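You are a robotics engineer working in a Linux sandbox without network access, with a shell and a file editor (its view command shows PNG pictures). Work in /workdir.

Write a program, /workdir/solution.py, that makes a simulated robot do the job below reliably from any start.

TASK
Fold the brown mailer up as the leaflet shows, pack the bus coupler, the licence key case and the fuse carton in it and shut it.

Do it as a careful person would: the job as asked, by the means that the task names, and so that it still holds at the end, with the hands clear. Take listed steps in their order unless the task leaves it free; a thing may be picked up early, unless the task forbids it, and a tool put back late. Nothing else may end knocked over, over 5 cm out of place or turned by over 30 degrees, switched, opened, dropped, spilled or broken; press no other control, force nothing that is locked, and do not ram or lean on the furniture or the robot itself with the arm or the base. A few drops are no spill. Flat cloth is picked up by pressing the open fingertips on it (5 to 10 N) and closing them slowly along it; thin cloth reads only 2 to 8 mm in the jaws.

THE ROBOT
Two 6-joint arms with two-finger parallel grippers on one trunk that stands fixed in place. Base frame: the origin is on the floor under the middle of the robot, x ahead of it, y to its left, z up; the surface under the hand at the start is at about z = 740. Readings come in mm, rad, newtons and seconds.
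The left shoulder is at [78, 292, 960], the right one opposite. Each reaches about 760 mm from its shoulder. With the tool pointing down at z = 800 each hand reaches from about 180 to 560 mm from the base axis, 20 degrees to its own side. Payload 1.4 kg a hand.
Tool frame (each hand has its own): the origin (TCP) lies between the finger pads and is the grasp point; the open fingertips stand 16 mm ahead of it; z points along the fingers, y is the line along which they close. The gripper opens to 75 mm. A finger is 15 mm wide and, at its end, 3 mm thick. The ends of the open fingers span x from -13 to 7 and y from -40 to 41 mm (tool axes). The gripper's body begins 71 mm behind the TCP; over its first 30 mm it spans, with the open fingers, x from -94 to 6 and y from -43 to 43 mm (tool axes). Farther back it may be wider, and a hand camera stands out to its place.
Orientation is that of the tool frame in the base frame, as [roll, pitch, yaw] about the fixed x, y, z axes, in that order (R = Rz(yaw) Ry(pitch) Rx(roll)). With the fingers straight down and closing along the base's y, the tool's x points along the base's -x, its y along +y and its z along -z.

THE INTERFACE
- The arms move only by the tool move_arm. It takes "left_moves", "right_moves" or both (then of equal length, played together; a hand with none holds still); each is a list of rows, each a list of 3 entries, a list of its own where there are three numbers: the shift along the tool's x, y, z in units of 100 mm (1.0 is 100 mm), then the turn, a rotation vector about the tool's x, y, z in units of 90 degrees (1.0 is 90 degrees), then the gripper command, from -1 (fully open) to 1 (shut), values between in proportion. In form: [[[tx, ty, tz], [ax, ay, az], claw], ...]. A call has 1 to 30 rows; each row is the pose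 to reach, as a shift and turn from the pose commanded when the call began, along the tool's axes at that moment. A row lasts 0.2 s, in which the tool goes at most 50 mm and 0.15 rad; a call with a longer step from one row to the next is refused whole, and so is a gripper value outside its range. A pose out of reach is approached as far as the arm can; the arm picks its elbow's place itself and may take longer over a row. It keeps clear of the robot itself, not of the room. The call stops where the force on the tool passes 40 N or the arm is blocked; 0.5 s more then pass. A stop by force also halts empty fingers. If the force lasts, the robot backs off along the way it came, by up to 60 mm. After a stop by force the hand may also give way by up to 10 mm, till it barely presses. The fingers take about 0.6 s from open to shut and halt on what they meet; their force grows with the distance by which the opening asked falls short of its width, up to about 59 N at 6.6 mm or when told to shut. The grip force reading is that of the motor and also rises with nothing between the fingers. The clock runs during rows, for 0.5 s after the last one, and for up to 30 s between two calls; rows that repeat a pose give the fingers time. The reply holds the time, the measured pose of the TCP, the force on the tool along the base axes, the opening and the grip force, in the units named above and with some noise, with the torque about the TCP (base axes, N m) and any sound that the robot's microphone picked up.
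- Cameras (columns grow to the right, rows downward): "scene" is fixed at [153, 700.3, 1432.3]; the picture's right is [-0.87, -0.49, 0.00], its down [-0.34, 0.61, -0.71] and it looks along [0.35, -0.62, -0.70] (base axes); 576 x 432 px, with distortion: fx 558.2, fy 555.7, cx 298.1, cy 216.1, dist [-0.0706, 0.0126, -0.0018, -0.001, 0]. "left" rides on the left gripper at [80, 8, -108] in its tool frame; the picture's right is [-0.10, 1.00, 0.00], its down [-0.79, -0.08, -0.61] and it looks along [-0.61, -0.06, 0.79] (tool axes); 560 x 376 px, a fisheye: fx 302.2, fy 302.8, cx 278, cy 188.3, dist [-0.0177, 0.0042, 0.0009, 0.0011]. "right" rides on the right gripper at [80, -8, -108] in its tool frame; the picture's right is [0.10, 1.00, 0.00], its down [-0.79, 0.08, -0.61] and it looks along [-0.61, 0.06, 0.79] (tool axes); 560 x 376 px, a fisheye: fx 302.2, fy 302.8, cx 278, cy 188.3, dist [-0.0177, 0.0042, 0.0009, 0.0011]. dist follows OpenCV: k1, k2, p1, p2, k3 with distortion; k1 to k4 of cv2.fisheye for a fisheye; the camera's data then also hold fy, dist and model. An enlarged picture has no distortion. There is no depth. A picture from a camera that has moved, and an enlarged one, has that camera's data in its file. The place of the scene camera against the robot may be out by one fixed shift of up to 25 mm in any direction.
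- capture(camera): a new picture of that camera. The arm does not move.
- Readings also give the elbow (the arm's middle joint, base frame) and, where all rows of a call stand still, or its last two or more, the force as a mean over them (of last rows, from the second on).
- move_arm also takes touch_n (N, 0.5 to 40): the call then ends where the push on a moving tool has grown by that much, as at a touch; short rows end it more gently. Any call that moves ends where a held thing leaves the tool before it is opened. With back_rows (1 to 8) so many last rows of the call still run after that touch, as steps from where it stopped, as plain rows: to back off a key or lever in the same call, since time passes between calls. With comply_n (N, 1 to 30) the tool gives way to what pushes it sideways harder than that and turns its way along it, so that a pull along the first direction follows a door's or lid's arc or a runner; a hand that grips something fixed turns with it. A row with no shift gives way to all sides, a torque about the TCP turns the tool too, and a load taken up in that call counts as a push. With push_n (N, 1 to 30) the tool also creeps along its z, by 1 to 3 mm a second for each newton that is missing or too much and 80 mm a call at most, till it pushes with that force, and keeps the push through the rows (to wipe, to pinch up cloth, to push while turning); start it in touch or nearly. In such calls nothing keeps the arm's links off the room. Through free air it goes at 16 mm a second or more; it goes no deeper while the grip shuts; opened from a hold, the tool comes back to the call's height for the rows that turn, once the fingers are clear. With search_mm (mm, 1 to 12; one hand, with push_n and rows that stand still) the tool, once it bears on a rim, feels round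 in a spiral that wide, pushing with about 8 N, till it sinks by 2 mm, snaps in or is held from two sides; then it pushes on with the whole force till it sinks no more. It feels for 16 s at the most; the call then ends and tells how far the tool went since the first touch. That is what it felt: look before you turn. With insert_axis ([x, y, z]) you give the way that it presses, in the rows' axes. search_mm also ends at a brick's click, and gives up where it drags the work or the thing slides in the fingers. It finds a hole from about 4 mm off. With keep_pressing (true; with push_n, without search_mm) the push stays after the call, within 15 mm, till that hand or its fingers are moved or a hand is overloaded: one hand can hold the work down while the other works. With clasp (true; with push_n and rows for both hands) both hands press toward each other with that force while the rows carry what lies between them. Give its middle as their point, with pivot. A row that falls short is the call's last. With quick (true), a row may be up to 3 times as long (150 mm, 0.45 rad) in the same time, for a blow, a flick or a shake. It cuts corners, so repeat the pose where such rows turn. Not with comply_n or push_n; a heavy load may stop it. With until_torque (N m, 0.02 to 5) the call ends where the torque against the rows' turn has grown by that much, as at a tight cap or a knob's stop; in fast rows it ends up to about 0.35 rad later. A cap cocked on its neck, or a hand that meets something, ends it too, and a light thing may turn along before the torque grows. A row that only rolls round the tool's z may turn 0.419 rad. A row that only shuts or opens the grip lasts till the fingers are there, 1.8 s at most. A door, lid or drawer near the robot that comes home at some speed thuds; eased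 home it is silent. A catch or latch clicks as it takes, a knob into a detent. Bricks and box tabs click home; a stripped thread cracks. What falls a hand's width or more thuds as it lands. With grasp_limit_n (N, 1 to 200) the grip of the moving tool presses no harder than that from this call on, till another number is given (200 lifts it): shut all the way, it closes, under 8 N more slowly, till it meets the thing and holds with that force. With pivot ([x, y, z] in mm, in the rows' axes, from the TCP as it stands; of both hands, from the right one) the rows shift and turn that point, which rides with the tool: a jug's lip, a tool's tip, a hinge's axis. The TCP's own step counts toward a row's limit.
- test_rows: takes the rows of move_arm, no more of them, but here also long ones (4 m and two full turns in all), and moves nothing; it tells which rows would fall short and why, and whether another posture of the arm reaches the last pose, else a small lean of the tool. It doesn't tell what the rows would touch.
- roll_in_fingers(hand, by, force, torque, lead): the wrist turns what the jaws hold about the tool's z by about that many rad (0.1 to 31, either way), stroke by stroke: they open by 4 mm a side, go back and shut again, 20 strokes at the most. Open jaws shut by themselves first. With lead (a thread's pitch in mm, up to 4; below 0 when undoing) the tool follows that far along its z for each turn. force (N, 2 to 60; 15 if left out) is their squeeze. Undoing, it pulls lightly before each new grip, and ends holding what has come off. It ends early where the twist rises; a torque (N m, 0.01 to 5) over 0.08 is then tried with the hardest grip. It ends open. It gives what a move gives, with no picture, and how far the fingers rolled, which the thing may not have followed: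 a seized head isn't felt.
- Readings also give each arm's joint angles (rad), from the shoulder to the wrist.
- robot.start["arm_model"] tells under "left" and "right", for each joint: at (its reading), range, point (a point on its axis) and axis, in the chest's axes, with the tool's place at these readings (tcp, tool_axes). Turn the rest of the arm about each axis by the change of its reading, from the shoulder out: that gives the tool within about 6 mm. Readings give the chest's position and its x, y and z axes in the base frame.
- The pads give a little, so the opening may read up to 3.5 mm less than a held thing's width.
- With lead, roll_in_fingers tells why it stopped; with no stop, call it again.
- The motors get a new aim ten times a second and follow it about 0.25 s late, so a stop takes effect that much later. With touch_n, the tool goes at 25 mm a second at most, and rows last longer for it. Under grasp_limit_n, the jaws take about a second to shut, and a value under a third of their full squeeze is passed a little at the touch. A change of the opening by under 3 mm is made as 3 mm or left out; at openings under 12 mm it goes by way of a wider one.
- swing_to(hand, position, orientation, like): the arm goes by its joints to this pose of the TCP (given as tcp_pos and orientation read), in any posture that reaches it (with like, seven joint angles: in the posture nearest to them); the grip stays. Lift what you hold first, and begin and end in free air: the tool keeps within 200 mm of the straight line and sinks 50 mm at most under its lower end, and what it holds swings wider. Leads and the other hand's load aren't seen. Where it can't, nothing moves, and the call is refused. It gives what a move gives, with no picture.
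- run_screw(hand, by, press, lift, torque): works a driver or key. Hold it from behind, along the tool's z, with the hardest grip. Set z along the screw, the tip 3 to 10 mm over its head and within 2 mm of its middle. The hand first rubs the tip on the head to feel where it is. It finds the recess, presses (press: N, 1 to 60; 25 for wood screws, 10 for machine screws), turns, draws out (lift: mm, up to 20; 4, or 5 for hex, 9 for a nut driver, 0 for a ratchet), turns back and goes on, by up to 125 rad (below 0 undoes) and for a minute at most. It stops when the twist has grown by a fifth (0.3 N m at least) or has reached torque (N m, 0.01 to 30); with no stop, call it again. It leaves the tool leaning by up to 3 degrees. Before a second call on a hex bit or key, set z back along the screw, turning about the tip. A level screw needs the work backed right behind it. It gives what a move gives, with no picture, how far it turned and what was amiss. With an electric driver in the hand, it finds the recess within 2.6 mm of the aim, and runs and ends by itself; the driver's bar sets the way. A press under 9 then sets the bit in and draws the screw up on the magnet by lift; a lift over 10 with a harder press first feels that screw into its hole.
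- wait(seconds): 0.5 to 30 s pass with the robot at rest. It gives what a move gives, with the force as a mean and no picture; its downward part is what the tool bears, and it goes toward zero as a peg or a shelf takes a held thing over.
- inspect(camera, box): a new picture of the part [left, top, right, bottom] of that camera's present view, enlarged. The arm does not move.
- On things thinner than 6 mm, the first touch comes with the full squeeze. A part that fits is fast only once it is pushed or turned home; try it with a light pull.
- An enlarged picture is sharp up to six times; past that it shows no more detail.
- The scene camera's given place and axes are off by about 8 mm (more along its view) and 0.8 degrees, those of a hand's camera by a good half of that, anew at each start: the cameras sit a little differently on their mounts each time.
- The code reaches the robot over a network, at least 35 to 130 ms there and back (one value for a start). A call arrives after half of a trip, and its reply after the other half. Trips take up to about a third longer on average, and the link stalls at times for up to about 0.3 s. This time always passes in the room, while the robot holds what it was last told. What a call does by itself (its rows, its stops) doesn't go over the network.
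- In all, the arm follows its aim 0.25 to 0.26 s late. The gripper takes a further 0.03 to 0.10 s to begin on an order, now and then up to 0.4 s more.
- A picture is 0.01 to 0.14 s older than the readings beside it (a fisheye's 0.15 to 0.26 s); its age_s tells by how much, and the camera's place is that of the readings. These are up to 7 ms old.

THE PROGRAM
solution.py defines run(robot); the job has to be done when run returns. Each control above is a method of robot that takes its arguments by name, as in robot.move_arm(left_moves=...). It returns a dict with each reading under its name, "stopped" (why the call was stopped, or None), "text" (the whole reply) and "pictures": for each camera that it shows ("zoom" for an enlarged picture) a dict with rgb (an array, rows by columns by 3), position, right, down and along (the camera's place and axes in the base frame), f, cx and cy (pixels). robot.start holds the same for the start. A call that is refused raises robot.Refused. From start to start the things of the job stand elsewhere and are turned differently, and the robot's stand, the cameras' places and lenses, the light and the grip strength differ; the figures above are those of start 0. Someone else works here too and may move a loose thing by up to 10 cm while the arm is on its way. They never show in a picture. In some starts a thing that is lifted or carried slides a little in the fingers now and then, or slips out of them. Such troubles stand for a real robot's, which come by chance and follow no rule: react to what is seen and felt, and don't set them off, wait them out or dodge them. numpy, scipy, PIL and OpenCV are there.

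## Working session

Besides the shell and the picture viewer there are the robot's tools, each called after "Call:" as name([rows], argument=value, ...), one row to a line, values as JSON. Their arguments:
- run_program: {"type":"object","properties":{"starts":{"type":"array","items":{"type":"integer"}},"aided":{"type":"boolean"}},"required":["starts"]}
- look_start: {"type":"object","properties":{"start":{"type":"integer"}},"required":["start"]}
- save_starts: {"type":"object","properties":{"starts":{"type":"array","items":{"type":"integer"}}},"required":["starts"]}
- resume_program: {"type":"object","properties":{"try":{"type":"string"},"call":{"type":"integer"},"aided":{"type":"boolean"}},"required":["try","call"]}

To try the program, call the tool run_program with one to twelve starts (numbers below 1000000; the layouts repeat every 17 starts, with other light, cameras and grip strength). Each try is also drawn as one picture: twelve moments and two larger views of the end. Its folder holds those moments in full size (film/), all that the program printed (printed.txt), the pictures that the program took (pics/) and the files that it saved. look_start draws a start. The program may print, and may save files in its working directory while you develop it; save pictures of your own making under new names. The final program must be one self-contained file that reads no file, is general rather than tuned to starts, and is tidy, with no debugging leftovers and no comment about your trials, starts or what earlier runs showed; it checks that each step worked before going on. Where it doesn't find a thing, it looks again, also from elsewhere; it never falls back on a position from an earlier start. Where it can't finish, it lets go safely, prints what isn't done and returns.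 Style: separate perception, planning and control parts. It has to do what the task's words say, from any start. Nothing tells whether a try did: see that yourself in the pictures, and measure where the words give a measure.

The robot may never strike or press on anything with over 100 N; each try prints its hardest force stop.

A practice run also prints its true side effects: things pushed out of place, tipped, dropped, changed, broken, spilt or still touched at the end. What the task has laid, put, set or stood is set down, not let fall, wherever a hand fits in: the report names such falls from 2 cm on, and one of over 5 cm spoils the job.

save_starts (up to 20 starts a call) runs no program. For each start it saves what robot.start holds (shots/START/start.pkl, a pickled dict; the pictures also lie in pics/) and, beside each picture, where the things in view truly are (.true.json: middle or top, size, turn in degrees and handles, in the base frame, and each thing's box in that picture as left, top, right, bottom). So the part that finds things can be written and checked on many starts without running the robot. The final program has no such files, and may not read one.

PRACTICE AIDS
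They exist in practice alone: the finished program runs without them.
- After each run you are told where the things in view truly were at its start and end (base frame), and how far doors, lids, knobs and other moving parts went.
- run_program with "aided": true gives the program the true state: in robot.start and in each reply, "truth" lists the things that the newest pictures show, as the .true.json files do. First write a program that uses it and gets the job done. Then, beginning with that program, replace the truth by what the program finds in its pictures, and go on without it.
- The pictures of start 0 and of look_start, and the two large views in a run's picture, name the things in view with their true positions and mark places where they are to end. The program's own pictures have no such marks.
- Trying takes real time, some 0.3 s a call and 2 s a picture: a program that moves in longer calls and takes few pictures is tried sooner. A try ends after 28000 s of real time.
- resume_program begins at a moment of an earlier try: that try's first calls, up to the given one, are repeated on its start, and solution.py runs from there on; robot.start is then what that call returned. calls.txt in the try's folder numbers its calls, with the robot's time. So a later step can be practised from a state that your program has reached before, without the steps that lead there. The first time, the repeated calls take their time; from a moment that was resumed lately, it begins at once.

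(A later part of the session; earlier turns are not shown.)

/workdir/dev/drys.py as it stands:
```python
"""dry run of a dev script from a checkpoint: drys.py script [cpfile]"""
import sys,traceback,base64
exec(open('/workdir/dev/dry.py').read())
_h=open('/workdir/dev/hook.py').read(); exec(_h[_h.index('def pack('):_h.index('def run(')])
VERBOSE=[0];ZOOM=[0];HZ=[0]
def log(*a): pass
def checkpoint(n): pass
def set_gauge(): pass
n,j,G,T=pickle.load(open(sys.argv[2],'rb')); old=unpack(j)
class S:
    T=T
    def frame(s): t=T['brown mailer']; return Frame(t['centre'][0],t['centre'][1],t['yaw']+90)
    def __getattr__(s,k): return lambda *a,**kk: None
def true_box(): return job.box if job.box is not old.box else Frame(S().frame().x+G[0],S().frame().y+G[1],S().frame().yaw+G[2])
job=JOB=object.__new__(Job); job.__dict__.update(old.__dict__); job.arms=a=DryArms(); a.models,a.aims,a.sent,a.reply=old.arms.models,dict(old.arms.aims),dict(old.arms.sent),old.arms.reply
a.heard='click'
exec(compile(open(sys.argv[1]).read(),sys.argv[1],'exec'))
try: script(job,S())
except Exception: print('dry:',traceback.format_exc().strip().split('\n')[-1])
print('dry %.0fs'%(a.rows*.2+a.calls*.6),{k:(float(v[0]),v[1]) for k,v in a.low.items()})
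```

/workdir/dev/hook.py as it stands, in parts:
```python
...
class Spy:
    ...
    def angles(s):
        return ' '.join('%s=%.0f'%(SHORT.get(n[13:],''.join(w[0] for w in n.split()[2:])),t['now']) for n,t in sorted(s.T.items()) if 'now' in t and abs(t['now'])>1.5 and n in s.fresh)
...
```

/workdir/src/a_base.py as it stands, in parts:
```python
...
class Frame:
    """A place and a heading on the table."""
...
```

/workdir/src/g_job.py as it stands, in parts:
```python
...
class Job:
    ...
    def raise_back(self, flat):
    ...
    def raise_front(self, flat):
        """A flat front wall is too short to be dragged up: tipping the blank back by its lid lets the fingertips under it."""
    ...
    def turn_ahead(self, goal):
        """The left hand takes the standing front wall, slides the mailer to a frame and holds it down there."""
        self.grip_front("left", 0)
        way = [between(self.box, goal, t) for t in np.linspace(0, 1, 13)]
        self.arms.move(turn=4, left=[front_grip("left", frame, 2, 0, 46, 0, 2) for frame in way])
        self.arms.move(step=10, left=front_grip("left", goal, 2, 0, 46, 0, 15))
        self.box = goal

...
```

```bash
cd /workdir; cat src/e_plan.py src/f_control.py
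```

```text
# ======================================================================================
# Planning
# ======================================================================================

TABLE_FRICTION = 0.55
DRAG_RADIUS = 105.0
LIFTING_CORNER = (3, 10, -10)


def home_pose(hand, gap=0.0):
    return WORLD.pose(260, 330 * SIDE[hand], 235, DOWN, gap)


def survey_pose(hand, x=300, y=220, inward=0):
    s = SIDE[hand]
    return WORLD.pose(x, s * y, 290, tool_axes(-15, s * inward, -s * 90))


def calibration_poses(hand, blank):
    """Views of the blank in which the wrist is turned in many ways."""
    s = SIDE[hand]
    centre = Frame(np.clip(blank.x, 350, 420), s * np.clip(s * blank.y, 0, 100), 0)
    views = [(0, 60, 170, 0, 0, -90), (0, 130, 130, 10, 25, -45), (-20, 90, 120, -22, 20, -50),
             (-60, 0, 130, -22, 0, 0), (-60, 30, 190, -8, 0, 0), (-40, 90, 100, 0, 48, 0), (-10, 20, 130, -10, 35, 70)]
    return [centre.pose(x, s * y, z, tool_axes(lean_x, s * lean_y, s * spin))
            for x, y, z, lean_x, lean_y, spin in views]


def overview_pose(hand, box):
    """A view of the whole mailer from this hand's side."""
    s = SIDE[hand]
    return WORLD.pose(min(box.x - 20, 400), s * max(s * box.y + 90, 70), 215, tool_axes(-14, 0, -s * 80))


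def backed_off(pose, distance):
    return pose._replace(p=pose.p - distance * pose.R[:, 2])


def shifted(pose, shift):
    return pose._replace(p=pose.p + shift)


def raised(pose, height):
    return shifted(pose, vec(0, 0, height))


def pressing(pose, down):
    return pose._replace(force=pose.force - vec(0, 0, down))


def at_height(pose, height):
    return raised(pose, TABLE_Z + height - pose.p[2])


def between(start, end, share):
    return Frame(*(start.origin + share * (end.origin - start.origin))[:2], start.yaw + share * wrap(end.yaw - start.yaw))


def drag_poses(grip, height):
    """Both hands' fingertips on opposite sides of a frame's origin."""
    poses = {}
    for hand, s in SIDE.items():
        tip = grip.to_world((0, s * DRAG_RADIUS, height))
        out = tip[:2] - shoulder(hand)[:2]
        lean = np.clip((np.linalg.norm(out) - 400) * 0.2, 0, 38)
        poses[hand] = Pose(tip, tool_axes(-lean, s * 20))
    return poses


def drag_stroke(start, end, down=4.0):
    """Paths on which the fingertips, pressing on the blank, slide it from one frame to another."""
    steps = [drag_poses(between(start, end, t), CARD) for t in np.linspace(0, 1, 9)]
    paths = {}
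    for hand in HANDS:
        ways = np.gradient([step[hand].p for step in steps], axis=0)
        paths[hand] = [step[hand]._replace(force=down * (TABLE_FRICTION * way / np.linalg.norm(way) - vec(0, 0, 1)))
                       for step, way in zip(steps, ways)]
    return paths


class Flap:
    """Fingertip poses at a flap that reaches out toward a hand, hinged at a distance from the middle."""

    def __init__(self, hand, frame, hinge, length, width, along=0.0, preload=3.2):
        self.hand, self.s, self.frame = hand, SIDE[hand], frame
        self.hinge, self.length, self.width, self.along, self.preload = hinge, length, width, along, preload

    def at(self, out, up, lean, inward=0.0, upward=0.0):
        axes = tool_axes(np.interp(lean, (45, 70), (-10, -22)), self.s * lean)
        return self.frame.pose(self.along, self.s * (self.hinge + out), up, axes, 0.0, (0, -self.s * inward, upward))

    def around(self, radius, angle, lean, behind=0.0, onward=0.0, endwise=0.0):
        """On the outer face of the flap when it stands at angle, pushing it onward and toward its hinge."""
        c, s = cosd(angle), sind(angle)
        return self.at(radius * c + behind * s, CARD / 2 + radius * s - behind * c, lean,
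                       onward * s + endwise * c, onward * c - endwise * s)

    def cornered(self, pose, lean, tilt, spin):
        """The pose with the fingertips tilted and spun, so that one of their corners leads."""
        return pose._replace(R=self.frame.R @ tool_axes(tilt, self.s * lean, self.s * spin))

    def locate(self, pose):
        """Distance out from the hinge and height of a pose."""
        local = self.frame.to_local(pose.p)
        return self.s * local[1] - self.hinge, local[2]



class Ear:
    """Fingertip poses low on the outer face of an ear; end is 1 for the back wall and -1 for the front wall."""
    HEIGHT = 13.0

    def __init__(self, hand, box, end, wall_angle):
        self.box, self.s = box, SIDE[hand]
        self.inward = vec(-end * sind(wall_angle), 0, cosd(wall_angle))
        self.foot = vec(end * (BASE_X + self.HEIGHT * cosd(wall_angle)), self.s * EAR_Y, CARD / 2 + self.HEIGHT)
        self.axes = tool_axes(-32, self.s * 55) if end > 0 else tool_axes(-10, self.s * 48)

    def behind(self, angle, share=1.0):
        """Past the right angle the fingertips slide outward on the ear, which keeps them from bending its wall back."""
        side = vec(0, self.s, 0)
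        along, onward = cosd(angle) * side + sind(angle) * self.inward, cosd(angle) * self.inward - sind(angle) * side
        radius = np.interp(angle, (0, 30, 90, 120, 145), (41, 35, 23, 27, 37))
        clearance = CARD / 2 + 2 + 6 * abs(cosd(angle))
        push = share * np.interp(angle, (0, 20, 90, 145), (0, 1.0, 2.6, 1.9))
        force = push * (onward + np.interp(angle, (80, 130), (0, 0.9)) * along)
        return self.box.pose(*(self.foot + radius * along - clearance * onward), self.axes, 0.0, force)


def straddle(hand, box, outer, inner, along=-15.0, force=(0, 0)):
    """The open jaws with their tips at two points (out from the middle, up) of a side wall's cross-section."""
    s, outer, inner = SIDE[hand], vec(*outer), vec(*inner)
    (out, up), span = (outer + inner) / 2, outer - inner
    axes = tool_axes(-25, s * np.degrees(np.arctan2(-span[1], span[0])))
    return box.pose(along, s * out, up, axes, min(np.linalg.norm(span), MAX_GAP), (0, s * force[0], force[1]))


def front_grip(hand, box, out, along, up, gap, down=0.0):
    """The jaws across the front wall, out from its upright place and along it toward the hand's side."""
    s = SIDE[hand]
    return box.pose(-BASE_X - out, s * along, up, rot_y(-2) @ rot_z(-s * 90) @ tool_axes(-28), gap, (0, 0, -down))

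# ======================================================================================
# Control
# ======================================================================================

class Stopped(Failure):
    """The robot ended a move by itself."""


class Slipped(Stopped):
    """The jaws closed in on what they held."""


class Arms:
    """Moves the fingertips along paths that are given in true coordinates."""
    ROWS_PER_CALL = 30

    def __init__(self, robot):
        self.robot = robot
        self.reply = robot.start
        self.models = {hand: ArmModel(hand) for hand in HANDS}
        self.sent = {hand: self.read_tip(hand) for hand in HANDS}
        self.aims = {hand: self.tip(hand) for hand in HANDS}
        self.heard = ""

    def adopt(self, models):
        self.models = models
        self.aims = {hand: Pose(*models[hand].true_tip(*self.sent[hand]), self.aims[hand].gap) for hand in HANDS}

    def read_tip(self, hand):
        R = Rotation.from_euler("xyz", self.reply[hand + "_orientation"]).as_matrix()
        return vec(*self.reply[hand + "_tcp_pos"]) + TCP_TO_TIP * R[:, 2], R

    def opening(self, hand):
        return float(np.clip(self.reply[hand + "_gripper_width"], 0, MAX_GAP))

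    def tip(self, hand):
        """Where the fingertips are."""
        return Pose(*self.models[hand].true_tip(*self.read_tip(hand)), self.opening(hand))

    def push(self, hand):
        """The force that the fingertips exert, judged by how far the joints have yielded."""
        q = inverse(hand, *self.read_tip(hand))[0]
        return np.linalg.lstsq(give(hand, q), inverse(hand, *self.sent[hand])[0] - q, rcond=None)[0]

    def look(self, hand):
        picture = self.robot.capture(camera=hand)["pictures"][hand]
        return View(picture, self.models[hand], self.read_tip(hand))

    def wait(self, seconds):
        self.reply = self.robot.wait(seconds=seconds)

    def move(self, step=30.0, turn=7.0, rest=0, squeeze=None, **paths):
        """Straight through the poses given for each hand, by step mm and turn degrees a row."""
        paths = {hand: [path] if isinstance(path, Pose) else path for hand, path in paths.items()}
        options = {"grasp_limit_n": squeeze} if squeeze else {}
        self._play({hand: self._subdivide(hand, path, step, turn) for hand, path in paths.items()}, rest, **options)
        self.aims.update({hand: path[-1] for hand, path in paths.items()})

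    def swing(self, rest=0, **goals):
        """To a pose by the joints: for long ways through free air."""
        rows = {}
        for hand, goal in goals.items():
            start, end = inverse(hand, *self.sent[hand])[0], self._joints(hand, goal)
            fine = [forward(hand, q) for q in np.linspace(start, end, 21)]
            longest = max(max(np.linalg.norm(a[0] - b[0]) / 38, np.linalg.norm(to_rotvec(a[1].T @ b[1])) / 0.135)
                          for a, b in zip(fine, fine[1:]))
            count = max(1, int(np.ceil(20 * longest)))
            rows[hand] = [Pose(*forward(hand, q), goal.gap) for q in np.linspace(start, end, count + 1)[1:]]
        self._play(rows, rest)
        self.aims.update(goals)

    def settle(self, hand, pose, tolerance=1.5):
        """Takes out what the soft joints leave between a pose in free air and the fingertips."""
        for _ in range(2):
            miss = pose.p - self.tip(hand).p
            if np.linalg.norm(miss) < tolerance or np.linalg.norm(miss) > 12:
                return
            self.move(**{hand: pose._replace(p=self.aims[hand].p + miss)})

    def _joints(self, hand, pose):
        q, margin = self.models[hand].joints_for(pose)
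        if margin < 0.015:
            raise Failure(f"the {hand} hand does not reach {np.round(pose.p)}")
        return q

    def _subdivide(self, hand, path, step, turn):
        rows, start = [], self.aims[hand]
        for end in path:
            w = to_rotvec(start.R.T @ end.R)
            first, last = (forward(hand, self._joints(hand, pose)) for pose in (start, end))
            count = int(np.ceil(max(np.linalg.norm(last[0] - first[0]) / step,
                                    np.degrees(np.linalg.norm(to_rotvec(first[1].T @ last[1]))) / turn, 1)))
            for t in np.arange(1, count + 1) / count:
                pose = Pose(start.p + t * (end.p - start.p), start.R @ from_rotvec(t * w),
                            start.gap + t * (end.gap - start.gap), start.force + t * (end.force - start.force))
                rows.append(Pose(*forward(hand, self._joints(hand, pose)), pose.gap))
            start = end
        return rows

    def _play(self, rows, rest, **options):
        count = max(len(path) for path in rows.values()) + rest
        rows = {hand: path + path[-1:] * (count - len(path)) for hand, path in rows.items()}
        for first in range(0, count, self.ROWS_PER_CALL):
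            part = {hand: path[first:first + self.ROWS_PER_CALL] for hand, path in rows.items()}
            moves = {hand + "_moves": [self._row(hand, pose) for pose in path] for hand, path in part.items()}
            self.reply = self.robot.move_arm(**moves, **options)
            self.heard += self.reply["text"]
            self.sent.update({hand: path[-1][:2] for hand, path in part.items()})
            if self.reply["stopped"] or "out of reach" in self.reply["text"]:
                self.sent = {hand: self.read_tip(hand) for hand in HANDS}
                self.adopt(self.models)
                reason = self.reply["stopped"] or "a pose was out of reach"
                raise (Slipped if "left the tool" in reason else Stopped)(reason)

    def _row(self, hand, pose):
        p, R = self.sent[hand]
        shift = R.T @ (pose.p - TCP_TO_TIP * pose.R[:, 2] - p + TCP_TO_TIP * R[:, 2])
        claw = float(np.clip(1 - 2 * pose.gap / MAX_GAP, -1, 1))
        return [(shift / 100).tolist(), (to_rotvec(R.T @ pose.R) / (np.pi / 2)).tolist(), claw]
```

```bash
cd /workdir; cat src/g_job.py; cat dev/hook.py dev/build.py dev/s1.py
```

```text
# ======================================================================================
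# The job
# ======================================================================================

class Job:
    def __init__(self, robot):
        self.arms = Arms(robot)
        self.box = None
        self.groups, self.frames, self.touches = [], [], []

    # ---- looking ---------------------------------------------------------------------

    def go_home(self, *hands):
        self.arms.swing(**{hand: home_pose(hand) for hand in hands or HANDS})

    def look_from(self, hand, pose):
        self.arms.swing(rest=2, **{hand: pose})
        return self.arms.look(hand)

    def find_blank(self):
        self.go_home()
        self.arms.swing(rest=2, **{hand: survey_pose(hand) for hand in HANDS})
        views = [self.arms.look(hand) for hand in HANDS]
        guess = search_blank(views)
        for view in views:
            sighting = sight_blank(view, guess)
            if sighting:
                self.box = blank_frame(view, sighting)
        if self.box is None:
            raise Failure("the flat mailer was not found")
        self.go_home()

    def learn_arms(self):
        group = []
        for hand in HANDS:
            for pose in calibration_poses(hand, self.box):
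                if self.arms.models[hand].reaches(pose):
                    group.append(sight_blank(self.look_from(hand, pose), self.box))
            self.go_home(hand)
        self.note_sightings(group, self.box)
        self.feel_blank()

    def note_sightings(self, group, frame):
        self.groups.append([sighting for sighting in group if sighting])
        self.frames.append(frame)
        self.recalibrate()

    def recalibrate(self):
        models, self.frames = calibrate(self.groups, self.frames, self.touches)
        self.arms.adopt(models)
        self.box = self.frames[-1]

    def feel_blank(self):
        """Both hands come down on the blank, which tells the true height of the fingertips."""
        grip = Frame(self.box.x, self.box.y, np.clip(wrap(self.box.yaw, 90), -30, 30))
        self.arms.swing(**drag_poses(grip, 90))
        self.arms.move(**drag_poses(grip, 20))
        for height in (2, -3, -8, -13):
            self.arms.move(step=8, **{hand: pressing(pose, 4) for hand, pose in drag_poses(grip, height).items()})
            if all(self.arms.push(hand)[2] < -3.5 for hand in HANDS):
                break
        self.touches = [(hand, self.arms.read_tip(hand), TABLE_Z + CARD) for hand in HANDS]
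        self.lift_off(*HANDS)
        self.recalibrate()

    def look_at_blank(self, guess):
        group = []
        for hand in HANDS:
            view = self.look_from(hand, overview_pose(hand, guess))
            group.append(sight_blank(view, guess) or sight_blank(view, search_blank([view])))
            self.go_home(hand)
            if group[-1]:
                guess = blank_frame(view, group[-1])
        self.note_sightings(group, guess)

    # ---- sliding the blank -----------------------------------------------------------

    def slide_blank(self, goal):
        for _ in range(8):
            turn, shift = wrap(goal.yaw - self.box.yaw), (goal.origin - self.box.origin)[:2]
            if abs(turn) < 7 and np.linalg.norm(shift) < 20:
                return
            self.look_at_blank(self.drag(np.clip(turn, -52, 52), shift))
        raise Failure("the blank could not be turned")

    def drag(self, turn, shift):
        arms, box = self.arms, self.box
        stroke = 1.38 * turn + 5 * np.sign(turn)
        start, end = Frame(box.x, box.y, -stroke / 2), Frame(box.x + shift[0], box.y + shift[1], stroke / 2)
        arms.swing(**drag_poses(start, 90))
        arms.move(step=15, **{hand: [raised(pose, 10), pressing(pose, 4)] for hand, pose in drag_poses(start, CARD).items()})
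        arms.move(step=9, **drag_stroke(start, end))
        self.lift_off(*HANDS)
        self.go_home()
        return Frame(end.x, end.y, box.yaw + turn)

    # ---- holding and lifting ---------------------------------------------------------

    def press(self, hand, pose, down=12):
        self.arms.swing(**{hand: backed_off(raised(pose, 40), 130)})
        self.arms.move(**{hand: [backed_off(raised(pose, 12), 30), raised(pose, 12)]})
        self.arms.move(step=10, **{hand: [pose, pressing(pose, down)]})

    def lift_off(self, *hands):
        tips = {hand: self.arms.tip(hand) for hand in hands}
        self.arms.move(step=15, **{hand: [tip, raised(tip, 10)] for hand, tip in tips.items()})
        self.arms.move(**{hand: [backed_off(raised(tip, 10), 30), backed_off(raised(tip, 40), 100)]
                          for hand, tip in tips.items()})

    def catch_edge(self, flap):
        """Presses one corner of the fingertips against the edge of a flat flap.

        Returns a function that gives the pose which holds that edge at an angle.
        """
        arms, hand = self.arms, flap.hand

        def beside(out, up, inward=0.0, upward=0.0):
            return flap.cornered(flap.at(flap.length + out, up, 3, inward, upward), *LIFTING_CORNER)

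        arms.swing(**{hand: flap.at(flap.length + 14, 100, 5)})
        arms.move(**{hand: beside(12, 12)})
        arms.move(step=8, **{hand: beside(12, -1, upward=-5)})
        table = flap.locate(arms.tip(hand))[1]
        arms.move(step=6, **{hand: [beside(12, table), beside(2, table, flap.preload), beside(2, table, flap.preload, -6)]})
        edge = flap.locate(arms.tip(hand))[0]

        def holding(angle, load, axes=LIFTING_CORNER):
            return raised(flap.cornered(flap.around(edge, angle, 0, 1.5, load, flap.preload), *axes), table)

        return holding

    def scoop(self, flap, height, load):
        """Drags the edge of a long flap up by friction and rolls the fingertips under it.

        The far corner of the fingertips lifts; tilting then brings their near corner below the card.
        """
        holding = self.catch_edge(flap)
        lift = [(0, 3, 10, -10), (0.07, 3, 10, -10), (0.2, 3, 10, -10), (0.33, 3, 10, -10), (0.5, 3, -26, -10),
                (0.65, 28, -26, -5), (0.85, 52, -24, 0), (1, 70, -22, 0)]
        path = [holding(np.degrees(np.arcsin(share * height / flap.length)), load, axes) for share, *axes in lift]
        self.arms.move(step=12, turn=6, **{flap.hand: path})

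    def crease(self, flap, leans, start, top=170, radius=52):
        """With the fingertips behind a flap, folds it over, waits for it to set and lets it back gently."""
        def on_flap(angle, share=1.0):
            return flap.around(radius, angle, np.interp(angle, *leans), 4,
                               share * crease_moment(flap.width, angle) / radius)

        self.arms.move(step=12, **{flap.hand: [on_flap(a) for a in range(start, top + 1, 5)]})
        self.arms.wait(4)
        self.arms.move(step=10, **{flap.hand: [on_flap(a, np.interp(a, (0.47 * top, 0.85 * top), (0, 1)))
                                               for a in np.linspace(top, 0.38 * top, top // 12)]})

    # ---- the leaflet's steps ---------------------------------------------------------

    def turn_sideways(self):
        self.slide_blank(Frame(np.clip(self.box.x, 360, 440), 0, 90))

    def raise_back(self, flat):
        arms, work = self.arms, self.box.turned(-90)
        chain = Flap("left", work, BASE_X, TUCK_END - BASE_X, 2 * EAR_Y)
        way_out = [chain.at(70, 45, 60), chain.at(200, 110, 30)]
        self.press("right", work.pose(0, -28, CARD, tool_axes(0, -50)), 16)
        if flat:
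            self.scoop(chain, 60, 0.3)
            arms.move(step=10, left=[chain.around(radius, a, 70, 4, crease_moment(chain.width, a) / radius)
                                     for radius, a in ((170, 26), (135, 40), (90, 48))])
        else:
            arms.swing(left=way_out[1])
            arms.move(left=[way_out[0], chain.around(52, 45, 70, 4)])
        self.crease(chain, ((55, 100), (70, 45)), 55)
        arms.move(left=way_out)
        self.go_home("left")
        self.lift_off("right")
        self.go_home("right")

    def raise_front(self, flat):
        """A flat front wall is too short to be dragged up: tipping the blank back by its lid lets the fingertips under it."""
        arms, work = self.arms, self.box.turned(-90)
        wall = Flap("right", work, BASE_X, WALL, 2 * EAR_Y, along=-20)
        way_in = [work.pose(-120, 250, 200, tool_axes(-10)), work.pose(-120, 0, 200, tool_axes(-10))]
        hold = work.pose(-25, 14, CARD, tool_axes(-10))
        arms.swing(right=wall.at(WALL + 60, 80, 50))
        arms.move(left=way_in, right=wall.at(WALL + 18, 8, 62))
        if flat:
            before_lid = work.pose(-20, 10, 185, tool_axes(-25))
            arms.move(left=before_lid)
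            arms.move(step=14, left=work.pose(-20, 150, 185, tool_axes(-25)))
            arms.move(step=15, right=wall.at(WALL - 24, 7, 62))
            arms.move(step=14, left=before_lid)
        arms.move(left=[work.pose(-45, 10, 100, tool_axes(-10)), raised(hold, 15)])
        arms.move(step=10, left=[hold, pressing(hold, 25)])
        arms.move(step=10, right=wall.around(52, 12, 62, 4))
        if flat:
            self.crease(wall, ((0, 90), (62, 55)), 20, 50, 54)
            arms.move(right=[wall.at(WALL + 20, 14, 60), wall.at(WALL + 60, 80, 50)])
        else:
            self.crease(wall, ((55, 90, 140), (62, 45, 55)), 20, 145, 54)
            arms.move(right=[wall.at(70, 60, 40), wall.at(130, 130, 20)])
        self.go_home("right")
        arms.move(step=15, left=[arms.tip("left"), raised(hold, 12)])
        arms.move(left=work.pose(-20, 0, 100, tool_axes(-10)))
        if flat:
            arms.move(left=way_in[::-1])
            self.go_home("left")

    def grip_front(self, hand, along):
        box = self.box
        self.arms.move(**{hand: [front_grip(hand, box, 14, along, 110, 60), front_grip(hand, box, 14, along, 46, 60)]})
        self.arms.move(step=4, rest=2, squeeze=200, **{hand: front_grip(hand, box, 2, along, 46, 0)})

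    def hold_front(self, hand, along):
        self.arms.swing(**{hand: front_grip(hand, self.box, 20, along + 100, 160, 60)})
        self.grip_front(hand, along)
        self.arms.move(step=10, **{hand: front_grip(hand, self.box, 2, along, 46, 0, 15)})

    def leave_front(self, hand):
        tip = self.arms.tip(hand)
        along, box = SIDE[hand] * self.box.to_local(tip.p)[1], self.box
        self.arms.move(step=10, **{hand: tip._replace(gap=0.0)})
        self.arms.move(step=3, rest=2, **{hand: shifted(tip, -8 * box.R[:, 0])._replace(gap=45.0)})
        self.arms.move(**{hand: [front_grip(hand, box, 10, along, 115, 45), front_grip(hand, box, 20, along + 100, 160, 45)]})
        self.go_home(hand)

    def turn_ahead(self, goal):
        """The left hand takes the standing front wall, slides the mailer to a frame and holds it down there."""
        self.grip_front("left", 0)
        way = [between(self.box, goal, t) for t in np.linspace(0, 1, 13)]
        self.arms.move(turn=4, left=[front_grip("left", frame, 2, 0, 46, 0, 2) for frame in way])
        self.arms.move(step=10, left=front_grip("left", goal, 2, 0, 46, 0, 15))
        self.box = goal

    def fold_ear(self, hand, end, wall_angle):
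        arms, ear = self.arms, Ear(hand, self.box, end, wall_angle)
        start = shifted(ear.behind(0), (24 if end > 0 else -16) * self.box.R[:, 0])
        outside = shifted(start, 50 * SIDE[hand] * self.box.R[:, 1])
        arms.swing(**{hand: raised(outside, 70)})
        arms.move(**{hand: [outside, start]})
        arms.move(step=10, **{hand: [ear.behind(a) for a in range(0, 141, 10)]})
        arms.wait(3)
        arms.move(step=10, **{hand: [ear.behind(a, np.interp(a, (80, 140), (0, 1))) for a in range(130, 59, -10)]})
        arms.move(**{hand: backed_off(ear.behind(60, 0), 70)})

    def raise_side(self, hand):
        flap = Flap(hand, self.box, BASE_Y, FLAP_END - BASE_Y, 2 * BASE_X, along=-25)
        self.scoop(flap, 48, 0.4)
        self.arms.move(step=10, **{hand: [flap.around(radius, a, 66, 4, 0.9) for radius, a in
                                          ((125, 30), (115, 45), (112, 60), (112, 75), (112, 90))]})

    def roll_side(self, hand):
        path = [((93, 45), (60, 110), (-2, -1)), ((92, 47), (42, 96), (-2, -1.5)), ((92, 48), (34, 76), (-1, -2)),
                ((91, 45), (38, 56), (0, -2)), ((91, 36), (50, 36), (0, -2)), ((91, 30), (67, 30), (0, -3))]
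        self.arms.move(step=8, turn=5, **{hand: [straddle(hand, self.box, *points, force=force) for *points, force in path]})

    def insist(self, hand, pose, **options):
        """A move in which the jaws are meant to close in on what they hold."""
        for _ in range(3):
            try:
                return self.arms.move(**options, **{hand: pose})
            except Slipped:
                pass

    def lock_side(self, hand):
        """The jaws pinch the double wall and drag its inner half down until the tab clicks."""
        def pinch(up, down, gap=0.0):
            return straddle(hand, self.box, (86, up), (84, up), force=(0, -down))._replace(gap=gap)

        self.arms.heard = ""
        for squeeze, down in ((10, 12), (16, 20)):
            self.insist(hand, pinch(30, 1), squeeze=squeeze, rest=5)
            self.insist(hand, pinch(14, down), step=5, rest=2)
            if "click" in self.arms.heard:
                break
            self.arms.move(step=10, **{hand: [self.arms.tip(hand)._replace(gap=18.0), pinch(30, 1, 18.0)]})
        tip = self.arms.tip(hand)
        self.arms.move(step=10, **{hand: tip._replace(gap=0.0)})
        self.arms.move(rest=2, **{hand: tip._replace(gap=32.0)})
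        self.arms.move(**{hand: raised(pinch(110, 0, 32.0), 0)})
        return "click" in self.arms.heard

# ---------------- dev harness
import pickle,base64,builtins,traceback
np.set_printoptions(suppress=True,precision=1,linewidth=220)
_out=open('out.txt','w')
def log(*a): builtins.print(*a,file=_out,flush=True)
SHORT={'front wall':'F','back wall':'B','lid':'L','tuck flap':'T'}
class Spy:
    def __init__(s,robot,n=0): s.r=robot; s.n=n; s.start=robot.start; s.T={}; s.scene=None; s.take(robot.start); s.L=[]
    def take(s,r):
        for t in r.get('truth',[]): s.T[t['name']]=t
        s.fresh={t['name'] for t in r.get('truth',[])}
    def __getattr__(s,k):
        f=getattr(s.r,k)
        if not callable(f) or k=='Refused': return f
        def g(**a):
            r=f(**a); s.n+=1; s.take(r); s.reply=r
            if k=='move_arm': s.L.append((s.n,{k:v for k,v in r.items() if k!='pictures'}))
            return r
        return g
    def angles(s):
        return ' '.join('%s=%.0f'%(SHORT.get(n[13:],''.join(w[0] for w in n.split()[2:])),t['now']) for n,t in sorted(s.T.items()) if 'now' in t and abs(t['now'])>1.5 and n in s.fresh)
    def frame(s):
        t=s.T['brown mailer']; return Frame(t['centre'][0],t['centre'][1],t['yaw']+90)
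    def zoom(s,p,half):
        if s.scene is None: s.scene=s.capture(camera='scene')['pictures']['scene']
        c=s.scene; d=np.asarray(p)-c['position']; z=d@c['along']; x,y=d@c['right']/z,d@c['down']/z
        k=1+c['dist'][0]*(x*x+y*y); u,v=c['cx']+c['f']*x*k,c['cy']+c['fy']*y*k; w=half*c['f']/z
        H,W=c['rgb'].shape[:2]; u=np.clip(u,w,W-w); v=np.clip(v,w*.75,H-w*.75)
        s.inspect(camera='scene',box=[int(u-w),int(v-w*.75),int(u+w),int(v+w*.75)])
VERBOSE=[False]; ZOOM=[None]; GAUGE=[None]; HZ=[None]
_play=Arms._play
WANT={}
def AIM(self,h,rows): return WANT[h].p
_move,_swing=Arms.move,Arms.swing
def spy_move(self,*a,**k):
    WANT.update({h:(k[h] if isinstance(k[h],Pose) else k[h][-1]) for h in HANDS if h in k}); return _move(self,*a,**k)
def spy_swing(self,*a,**k):
    WANT.update({h:k[h] for h in HANDS if h in k}); return _swing(self,*a,**k)
Arms.move,Arms.swing=spy_move,spy_swing
def spy_play(self,rows,rest,**o):
    try: _play(self,rows,rest,**o)
    finally:
        r=self.robot
        if r.L: r.L[-1][1]['cmd']={h:inverse(h,*self.sent[h])[0] for h in HANDS}
        if VERBOSE[0] and JOB.box:
            f=JOB.box; m=r.T.get('brown mailer')
            s=' '.join('%s %s d%s F%s'%(h[0],np.round(f.to_local(self.tip(h).p)).astype(int),np.round(f.R.T@(self.tip(h).p-AIM(self,h,rows))).astype(int),np.round(f.R.T@self.push(h),1))+(' g%.0f/%.0f'%(rows[h][-1].gap,self.opening(h)) if self.opening(h)>1 else '') for h in rows)
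            snd=[l for l in self.reply['text'].split('\n') if any(w in l for w in ('sound','click','hear','thud','stopped','short'))]
            log(r.n,s,'|',r.angles(),'|',m and '%s %.0f'%(np.round(f.to_local(m['centre'])).astype(int),wrap(m['yaw']+90-f.yaw))+(' tilt %s'%m['tilt'] if m['tilt'] else ''),*snd)
        if ZOOM[0] and JOB.box and min(self.tip(h).p[2] for h in rows)<TABLE_Z+ZOOM[0][2]: r.zoom(JOB.box.to_world(ZOOM[0][0]),ZOOM[0][1])
        if HZ[0]:
            h,w=HZ[0]; r.inspect(camera=h,box=[max(0,278-w),max(0,164-int(w*.75)),min(560,278+w),min(376,164+int(w*.75))]) if w else r.capture(camera=h)
Arms._play=spy_play
def true_box():
    """truth in the calibrated gauge"""
    t=JOB.arms.robot.frame(); g=GAUGE[0]
    return Frame(t.x+g[0],t.y+g[1],t.yaw+g[2])
def set_gauge():
    t=JOB.arms.robot.frame(); b=JOB.box; GAUGE[0]=(b.x-t.x,b.y-t.y,wrap(b.yaw-t.yaw)); log('gauge',np.array(GAUGE[0]))
def checkpoint(name):
    a=JOB.arms; r=a.robot; a.robot=None; rep=a.reply; a.reply={k:v for k,v in rep.items() if k not in('pictures','truth')}; a.heard=''
    pickle.dump((r.n,pack(JOB),GAUGE[0],r.T),open('cp_%s.pkl'%name,'wb')); a.robot=r; a.reply=rep
    log('== checkpoint',name,'call',r.n,'t=%.0f'%rep['time'],JOB.box,r.T.get('brown mailer') and r.frame(),r.angles())
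def pack(o):
    if isinstance(o,tuple) and hasattr(o,'_fields'): return ('@t',type(o).__name__,[pack(v) for v in o])
    if isinstance(o,(list,tuple)): return ('@l',isinstance(o,list),[pack(v) for v in o])
    if isinstance(o,dict): return {k:pack(v) for k,v in o.items()}
    if hasattr(o,'__dict__') and type(o).__name__ in globals(): return None if type(o).__name__=='View' else ('@o',type(o).__name__,pack(o.__dict__))
    return o
def unpack(o):
    if isinstance(o,dict): return {k:unpack(v) for k,v in o.items()}
    if isinstance(o,tuple):
        if o[0]=='@t': return globals()[o[1]](*map(unpack,o[2]))
        if o[0]=='@l': return (list if o[1] else tuple)(map(unpack,o[2]))
        x=object.__new__(globals()[o[1]]); x.__dict__=unpack(o[2]); return x
    return o
def run(robot):
    global JOB
    spy=Spy(robot); JOB=Job(spy)
    if STATE:
        n,j,GAUGE[0],T=pickle.loads(base64.b64decode(STATE)); old=unpack(j); JOB.arms.__dict__.update({k:v for k,v in old.arms.__dict__.items() if k!='robot'})
        JOB.__dict__.update({k:v for k,v in old.__dict__.items() if k!='arms'}); spy.n=n; spy.T={**T,**spy.T}
    try: script(JOB,spy)
    except Exception: log(traceback.format_exc()[-900:])
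    pickle.dump(spy.L,open('log.pkl','wb'))
"""build.py script.py [RUN[_startS] checkpoint]"""
import sys,glob,base64,pickle
src=''.join(open(f).read() for f in sorted(glob.glob('/workdir/src/[a-h]_*.py')))
state=None
if len(sys.argv)>2:
    f=sorted(glob.glob('/workdir/runs/%s*/cp_%s.pkl'%(sys.argv[2].zfill(3),sys.argv[3])))[0]; b=open(f,'rb').read(); state=base64.b64encode(b).decode()
    print('resume',f.split('/')[3],pickle.loads(b)[0])
out=src+open('/workdir/dev/hook.py').read()+'\nSTATE=%r\n'%state+open(sys.argv[1]).read()
compile(out,'s','exec'); open('/workdir/solution.py','w').write(out)
if len(sys.argv)>2:
    import subprocess; sys.stdout.flush(); subprocess.run(['python3','/workdir/dev/drys.py',sys.argv[1],f])
def script(job,spy):
    job.find_blank(); log(job.box,spy.frame())
    job.learn_arms(); log(job.box,[len(g) for g in job.groups],[job.arms.models[h].true_tip(*t)[0][2] for h,t,z in job.touches]); checkpoint('cal')
    VERBOSE[0]=True
    job.turn_sideways(); set_gauge(); log([len(g) for g in job.groups]); 
    checkpoint('side')
    ZOOM[0]=((60,0,80),200,100)
    job.raise_back(); checkpoint('back'); job.box=true_box()
    job.raise_front(); checkpoint('front')
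```

```bash
cd /workdir; cat src/d_vision.py; cat dev/drys.py dev/dry.py dev/clear.py dev/lib.py
```

```text
# ======================================================================================
# Perception
# ======================================================================================

class View:
    """A picture of a hand camera: where the camera was, and what its colours tell."""

    def __init__(self, picture, model, tip):
        self.hand, self.tip = model.hand, tip
        axes = np.column_stack([picture["right"], picture["down"], picture["along"]])
        self.read = vec(*picture["position"]), Rotation.from_matrix(axes).as_matrix()
        self.p, self.R = model.true_camera(tip, self.read)
        self.focal = vec(picture["f"], picture["fy"])
        self.centre = vec(picture["cx"], picture["cy"])
        self.bend = [*picture["dist"][::-1], 1.0]
        self._sort_colours(picture["rgb"])

    def _sort_colours(self, rgb):
        """The gripper's grey body at the lower rim of the picture tells what is neutral."""
        smooth = gaussian_filter(rgb.astype(np.float32), (0.6, 0.6, 0)) + 4
        self.height, self.width = smooth.shape[:2]
        body = smooth[-32:-6, self.width // 2 - 50:self.width // 2 + 50].reshape(-1, 3)
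        self.rgb = smooth / np.exp(np.median(np.log(body / body[:, 1:2]), axis=0)).astype(np.float32)
        log = np.log(self.rgb)
        self.red, self.yellow = log[..., 0] - log[..., 1], log[..., 1] - log[..., 2]
        light = self.rgb.mean(axis=2)
        self.light = light / np.percentile(light, 75)
        self.card = (ramp(self.red, 0.0, 0.09) * ramp(self.yellow, 0.08, 0.16) * ramp(self.yellow, 0.75, 0.55)
                     * ramp(self.light, 0.2, 0.35))
        self.table = ramp(self.red, -0.03, -0.1) * ramp(self.yellow, 0.04, 0.12) * ramp(self.red, -0.36, -0.28)
        grey = (np.abs(self.red) < 0.09) & (np.abs(self.yellow) < 0.11) & (self.light < 0.62)
        grey = cv2.morphologyEx(grey.astype(np.uint8), cv2.MORPH_OPEN, np.ones((5, 5)))
        self.hidden = cv2.dilate(grey, np.ones((7, 7))).astype(np.float32)

    def project(self, points, camera=None):
        p, R = camera or (self.p, self.R)
        q = (np.asarray(points) - p) @ R
        radius = np.hypot(q[..., 0], q[..., 1]) + 1e-9
        angle = np.minimum(np.arctan2(radius, q[..., 2]), 1.5)
        return self.centre + self.focal * q[..., :2] * (angle * np.polyval(self.bend, angle**2) / radius)[..., None]

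    def shows(self, pixels, margin=4):
        return np.all((pixels >= margin) & (pixels < vec(self.width, self.height) - margin - 1), axis=-1)

    @staticmethod
    def sample(image, pixels, order=1):
        return map_coordinates(image, [pixels[..., 1], pixels[..., 0]], order=order, mode="nearest")


def ramp(values, zero, one):
    return np.clip((values - zero) / (one - zero), 0, 1)


class TableMap:
    """A grid over the table: rows along x, columns along y."""

    def __init__(self, cell, x_range=(0, 900), y_range=(-620, 620)):
        self.cell = cell
        x, y = np.meshgrid(np.arange(*x_range, cell), np.arange(*y_range, cell), indexing="ij")
        self.points = np.stack([x, y, np.full(x.shape, TABLE_Z)], axis=-1)

    def paint(self, view, image, height=0.0):
        """A layer of a picture laid on the table, and which cells the picture shows."""
        pixels = view.project(self.points + vec(0, 0, height))
        seen = view.shows(pixels) & (view.sample(view.hidden, pixels, 0) == 0)
        return view.sample(image, pixels), seen


def search_blank(views):
    """The rough place of the flat blank: the best match of its shape to the card in the pictures."""
    grid = TableMap(8.0)
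    evidence = np.zeros(grid.points.shape[:2], np.float32)
    for view in views:
        card, seen = grid.paint(view, view.card)
        evidence += seen * (2 * card - 1)
    offsets = TableMap(grid.cell, (-328, 329), (-328, 329)).points
    best = (-np.inf, None)
    for yaw in range(0, 360, 4):
        local = (offsets @ rot_z(yaw))[..., :2]
        shape = on_blank(local.reshape(-1, 2)).reshape(local.shape[:2]).astype(np.float32)
        score = cv2.filter2D(evidence, -1, 2 * shape - cv2.dilate(shape, np.ones((9, 9))),
                             borderType=cv2.BORDER_CONSTANT)
        at = np.unravel_index(np.argmax(score), score.shape)
        if score[at] > best[0]:
            best = score[at], Frame(*grid.points[at][:2], yaw)
    return best[1]


def find_rim(view, pixels, outward, reach):
    """Near each pixel, the place where card ends in the outward direction, and whether it does."""
    steps = np.arange(-reach - 2, reach + 2.01, 0.5)
    lines = pixels[:, None] + steps[None, :, None] * outward[:, None]
    card = view.sample(view.card, lines)
    drop = edge = card[:, :-8] - card[:, 8:]
    if reach <= 4:
        red = view.sample(view.rgb[..., 0], lines)
        edge = (red[:, 3:-5] - red[:, 5:-3]) * (drop > 0.3)
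    rows, at = np.arange(len(pixels)), np.clip(np.argmax(edge, axis=1), 1, edge.shape[1] - 2)
    before, peak, after = edge[rows, at - 1], edge[rows, at], edge[rows, at + 1]
    shift = steps[4:-4][at] + 0.5 * np.clip((before - after) / (2 * (before - 2 * peak + after) - 1e-9), -1, 1)
    found = pixels + shift[:, None] * outward
    return found, view.shows(found) & (drop[rows, at] > 0.4) & (view.sample(view.hidden, found, 0) == 0)


def pixel_normals(view, points, normals, camera=None):
    """Pixels of points on level rims, and the direction across the rim at each."""
    pixels = view.project(points, camera)
    along = view.project(points + np.cross((0, 0, 1), normals), camera) - pixels
    across = along[:, ::-1] * (1, -1) / (np.linalg.norm(along, axis=1, keepdims=True) + 1e-9)
    return pixels, across * np.sign(np.sum(across * (view.project(points + normals, camera) - pixels), 1))[:, None]


def robust_step(residuals, size, scale, damping):
    """One Gauss-Newton step from zero that gives little weight to residuals beyond scale."""
    r = residuals(np.zeros(size))
    J = np.column_stack([(residuals(0.1 * unit) - r) / 0.1 for unit in np.eye(size)])
    weights = 1 / (1 + (r / scale)**2)
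    return -np.linalg.solve(J.T @ (J * weights[:, None]) + damping * np.eye(size), J.T @ (weights * r))


Sighting = namedtuple("Sighting", "hand tip read p R")


def sight_blank(view, guess):
    """The camera's place and axes in the frame of the flat blank; None if its outline doesn't fit."""
    points, normals = BLANK_RIM
    p, R = guess.to_local(view.p), guess.R.T @ view.R
    for reach in (30, 24, 16, 10, 6, 4, 3, 3):
        pixels, across = pixel_normals(view, points, normals, (p, R))
        found, good = find_rim(view, pixels, across, reach)
        if good.sum() < 60:
            return None

        def misses(x):
            camera = p + x[:3], from_rotvec(x[3:] / 200) @ R
            return np.sum((view.project(points[good], camera) - found[good]) * across[good], axis=1)

        for _ in range(4):
            x = robust_step(misses, 6, max(0.5, reach / 4), 0.3 if reach > 6 else 0.02)
            p, R = p + x[:3], from_rotvec(x[3:] / 200) @ R
    close = np.sum(np.abs(misses(np.zeros(6))) < 0.7)
    open_to_view = np.sum(view.shows(pixels) & (view.sample(view.hidden, pixels, 0) == 0))
    return Sighting(view.hand, view.tip, view.read, p, R) if close > max(70, 0.55 * open_to_view) else None


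def blank_frame(view, sighting):
    """Where the blank lies by one picture."""
    R = view.R @ sighting.R.T
    yaw = np.degrees(np.arctan2(R[1, 0] - R[0, 1], R[0, 0] + R[1, 1]))
    return Frame(*(view.p - R @ sighting.p)[:2], yaw)


def calibrate(groups, frames, touches):
    """The arm models and blank frames that explain what was seen and felt.

    There is one group of sightings for each frame; a touch is a hand, its pose read and the true height.
    """
    count = len(ArmModel.SPREAD)

    def unpack(x):
        models = {hand: ArmModel(hand, ArmModel.USUAL + ArmModel.SPREAD * x[i * count:(i + 1) * count])
                  for i, hand in enumerate(HANDS)}
        moves = x[2 * count:].reshape(-1, 3)
        return models, [Frame(f.x + m[0], f.y + m[1], f.yaw + m[2]) for f, m in zip(frames, moves)]

    def misses(x):
        models, placed = unpack(x)
        result = [x[:2 * count], [(models[hand].true_tip(*tip)[0][2] - z) / 0.6 for hand, tip, z in touches]]
        for group, frame in zip(groups, placed):
            for seen in group:
                p, R = models[seen.hand].true_camera(seen.tip, seen.read)
                turn = to_rotvec(frame.R @ seen.R @ R.T)
                result += [(frame.to_world(seen.p) - p + np.cross(turn, 200 * R[:, 2])) / 0.7, np.degrees(turn) / 0.15]
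        return np.concatenate(result)

    x = np.zeros(2 * count + 3 * len(frames))
    for scale in (100, 100, 4, 3):
        x = x + robust_step(lambda step: misses(x + step), len(x), scale, 1e-4)
    return unpack(x)

"""dry run of a dev script from a checkpoint: drys.py script [cpfile]"""
import sys,traceback,base64
exec(open('/workdir/dev/dry.py').read())
_h=open('/workdir/dev/hook.py').read(); exec(_h[_h.index('def pack('):_h.index('def run(')])
VERBOSE=[0];ZOOM=[0];HZ=[0]
def log(*a): pass
def checkpoint(n): pass
def set_gauge(): pass
n,j,G,T=pickle.load(open(sys.argv[2],'rb')); old=unpack(j)
class S:
    T=T
    def frame(s): t=T['brown mailer']; return Frame(t['centre'][0],t['centre'][1],t['yaw']+90)
    def __getattr__(s,k): return lambda *a,**kk: None
def true_box(): return job.box if job.box is not old.box else Frame(S().frame().x+G[0],S().frame().y+G[1],S().frame().yaw+G[2])
job=JOB=object.__new__(Job); job.__dict__.update(old.__dict__); job.arms=a=DryArms(); a.models,a.aims,a.sent,a.reply=old.arms.models,dict(old.arms.aims),dict(old.arms.sent),old.arms.reply
a.heard='click'
exec(compile(open(sys.argv[1]).read(),sys.argv[1],'exec'))
try: script(job,S())
except Exception: print('dry:',traceback.format_exc().strip().split('\n')[-1])
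print('dry %.0fs'%(a.rows*.2+a.calls*.6),{k:(float(v[0]),v[1]) for k,v in a.low.items()})
# offline dry run of job steps: reach and (optionally) clearance
exec(open('/workdir/dev/lib.py').read()); exec(open('/workdir/dev/clear.py').read())
import pickle,inspect as _insp
class DryArms(Arms):
    def __init__(s):
        s.models={h:ArmModel(h) for h in HANDS}; s.aims={h:home_pose(h) for h in HANDS}
        s.sent={h:forward(h,s.models[h].joints_for(s.aims[h])[0]) for h in HANDS}; s.heard=''; s.rows=0; s.calls=0; s.log=[]; s.low={}
    def read_tip(s,h): return s.sent[h]
    def tip(s,h): return s.aims[h]._replace(force=np.zeros(3))
    def opening(s,h): return s.aims[h].gap
    def push(s,h): return s.aims[h].force
    def wait(s,t): s.rows+=5*t
    def _joints(s,h,pose):
        q,m=s.models[h].joints_for(pose); cam=pose.p+pose.R@vec(80,0,-124)
        if m<0.1 or (cam[0]<190 and cam[2]<960):
            fr=[f for f in _insp.stack() if f.function not in('_joints','_subdivide','move','swing','<genexpr>','<dictcomp>')][0]
            k=(fr.function,fr.lineno,h); s.low[k]=min(s.low.get(k,(9,999))[0],round(m,2)),min(s.low.get(k,(9,999))[1],int(cam[0]) if cam[2]<960 else 999)
        return q
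    def _play(s,rows,rest,**o):
        n=max(map(len,rows.values()))+rest; s.rows+=n; s.calls+=1
        fr=[f for f in _insp.stack() if f.function not in('_play','move','swing')][0]
        s.log.append((fr.function,fr.lineno,{h:s.aims[h] for h in HANDS},rows)); s.sent.update({h:p[-1][:2] for h,p in rows.items()})
def dry(box,steps,show=False,**attrs):
    j=object.__new__(Job); j.arms=DryArms(); j.box=box; j.__dict__.update(attrs)
    for st in steps: getattr(j,st)() if isinstance(st,str) else st(j)
    print(box,'%.0fs'%(j.arms.rows*.2+j.arms.calls*.6),j.arms.low); return j
def sweep(j,angles,ignore=(),limit=15,every=2):
    for fn,ln,aims,rows in j.arms.log:
        for h,path in rows.items():
            oth=rows.get(OTHER[h]); res=[clear(p,j.box,angles,ignore,tip=True,other=oth[min(i,len(oth)-1)] if oth else aims[OTHER[h]]) for i,p in list(enumerate(path))[::-every]]
            a=min(res,key=lambda r:float(r.split()[0])); b=min(res,key=lambda r:float(r.split('hands')[1].split()[0]))
            if float(a.split()[0])<limit or float(b.split('hands')[1].split()[0])<limit: print(' ',fn,ln,h[0],a.split('|')[0],'|',b.split('|')[1])
# offline clearance of the hand against the mailer model / other hand
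from scipy.spatial import cKDTree
def hand_cloud(gap):
    P=[];tag=[]
    for up in list(range(0,30,3))+list(range(30,88,6)):
        xs=np.interp(up,(0,46,69,87),(-6,-45,-94,-94)); th=np.interp(up,(0,26,69,87),(2,6,23.5,23.5))
        for x in np.linspace(xs,6,max(3,int((6-xs)/7))):
            for s in (1,-1):
                for y in (gap/2,gap/2+th): P.append((x,s*y,-up)); tag.append('tip' if up<12 else 'finger%d'%up)
    for up in range(87,185,8):
        for x in np.linspace(-94,6,12):
            for y in np.linspace(-43,43,11):
                if (abs(y)==43 or x in(-94,6) or up==87) and (up<120 or np.hypot(x+44,y)<60): P.append((x,y,-up)); tag.append('body')
    for x in (6,20,35,50,60,70,80,90,100):
        for y in (-22,0,22):
            for up in (108,124,145):
                if x>=60 or (up==124): P.append((x,y,-up)); tag.append('cam')
    return np.array(P,float),np.array(tag)
def world_cloud(pose):
    P,t=hand_cloud(pose.gap); return pose.p+P@pose.R.T,t
_pp={}
for n,pn in PANELS.items():
    o=np.array(pn.outline); g=np.stack(np.meshgrid(np.arange(o[:,0].min(),o[:,0].max(),2.5),np.arange(o[:,1].min(),o[:,1].max(),2.5)),-1).reshape(-1,2)+.01
    g=np.vstack([g[inside(pn.outline,g)],rim_points(pn.outline,2.5)[0]]); _pp[n]=np.column_stack([g,np.full(len(g),1.5)])
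def box_cloud(frame,angles,ignore=()):
    pl=fold(angles); N=[n for n in PANELS if not any(n.endswith(i) for i in ignore)]
    return frame.to_world(np.vstack([_pp[n]@pl[n][0].T+pl[n][1] for n in N])),np.concatenate([[n]*len(_pp[n]) for n in N])
def clear(pose,frame,angles,ignore=(),tip=False,other=None,hand=None):
    P,t=world_cloud(pose); B,n=box_cloud(frame,angles,ignore)
    k=np.ones(len(P),bool) if tip else t!='tip'
    d,i=cKDTree(B).query(P[k]); j=np.argmin(d); s='%4.0f %s-%s'%(d[j]-1.5,t[k][j],n[i[j]])
    s+=' table %.0f'%(P[t!='tip'][:,2].min()-TABLE_Z)
    if other is not None:
        Q,u=world_cloud(other); d,i=cKDTree(Q).query(P); j=np.argmin(d); s+=' | hands %.0f %s-%s'%(d[j],t[j],u[i[j]])
    if hand: s+=' | reach %.2f camx %.0f'%(ArmModel(hand).joints_for(pose)[1],(pose.p+pose.R@vec(80,0,-124))[0])
    return s
def both(**k): 
    o={}
    for n,v in k.items():
        n=n.replace('_',' ')
        if n in PANELS: o[n]=v
        else: o['left '+n]=o['right '+n]=v
    return o
def draw(fn,scenes,size=330):
    """scenes: list of (frame, angles, poses); three orthographic views each"""
    im=np.full((size*len(scenes),size*3,3),255,np.uint8)
    for r,(f,a,poses) in enumerate(scenes):
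        L=[(f.to_local(box_cloud(f,a)[0]),(60,110,170))]+[(f.to_local(world_cloud(p)[0]),c) for p,c in zip(poses,[(200,0,0),(0,140,0)])]
        for c,(i,j,o) in enumerate([(0,2,-120),(1,2,-120),(1,0,0)]):
            for P,col in L:
                u=((P[:,i])*.7+size/2).astype(int); v=(size/2-(P[:,j]+o)*.7).astype(int); k=(u>=0)&(u<size)&(v>=0)&(v<size)
                im[r*size+v[k],c*size+u[k]]=col
    cv2.imwrite(fn,im)
import glob
exec(''.join(open(f).read() for f in sorted(glob.glob('/workdir/src/[a-h]_*.py'))))
np.set_printoptions(suppress=True,precision=2,linewidth=200)
```

```bash
cd /workdir; cat > dev/s2.py <<'EOF'
def script(job,spy):
    VERBOSE[0]=True
    job.raise_back(True); log(spy.angles()); job.box=true_box(); checkpoint('b1')
    job.raise_front(True); log(spy.angles()); job.box=true_box(); checkpoint('f1')
    job.raise_back(False); log(spy.angles()); job.box=true_box(); checkpoint('b2')
    job.raise_front(False); log(spy.angles()); job.box=true_box(); checkpoint('f2')
    job.turn_ahead(Frame(400,0,0)); log(spy.angles(), job.box, true_box()); job.box=true_box(); checkpoint('ahead')
EOF
cd dev; python3 build.py s2.py 030 side
```

```text
resume 030_start4 88
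dry 164s {}
```

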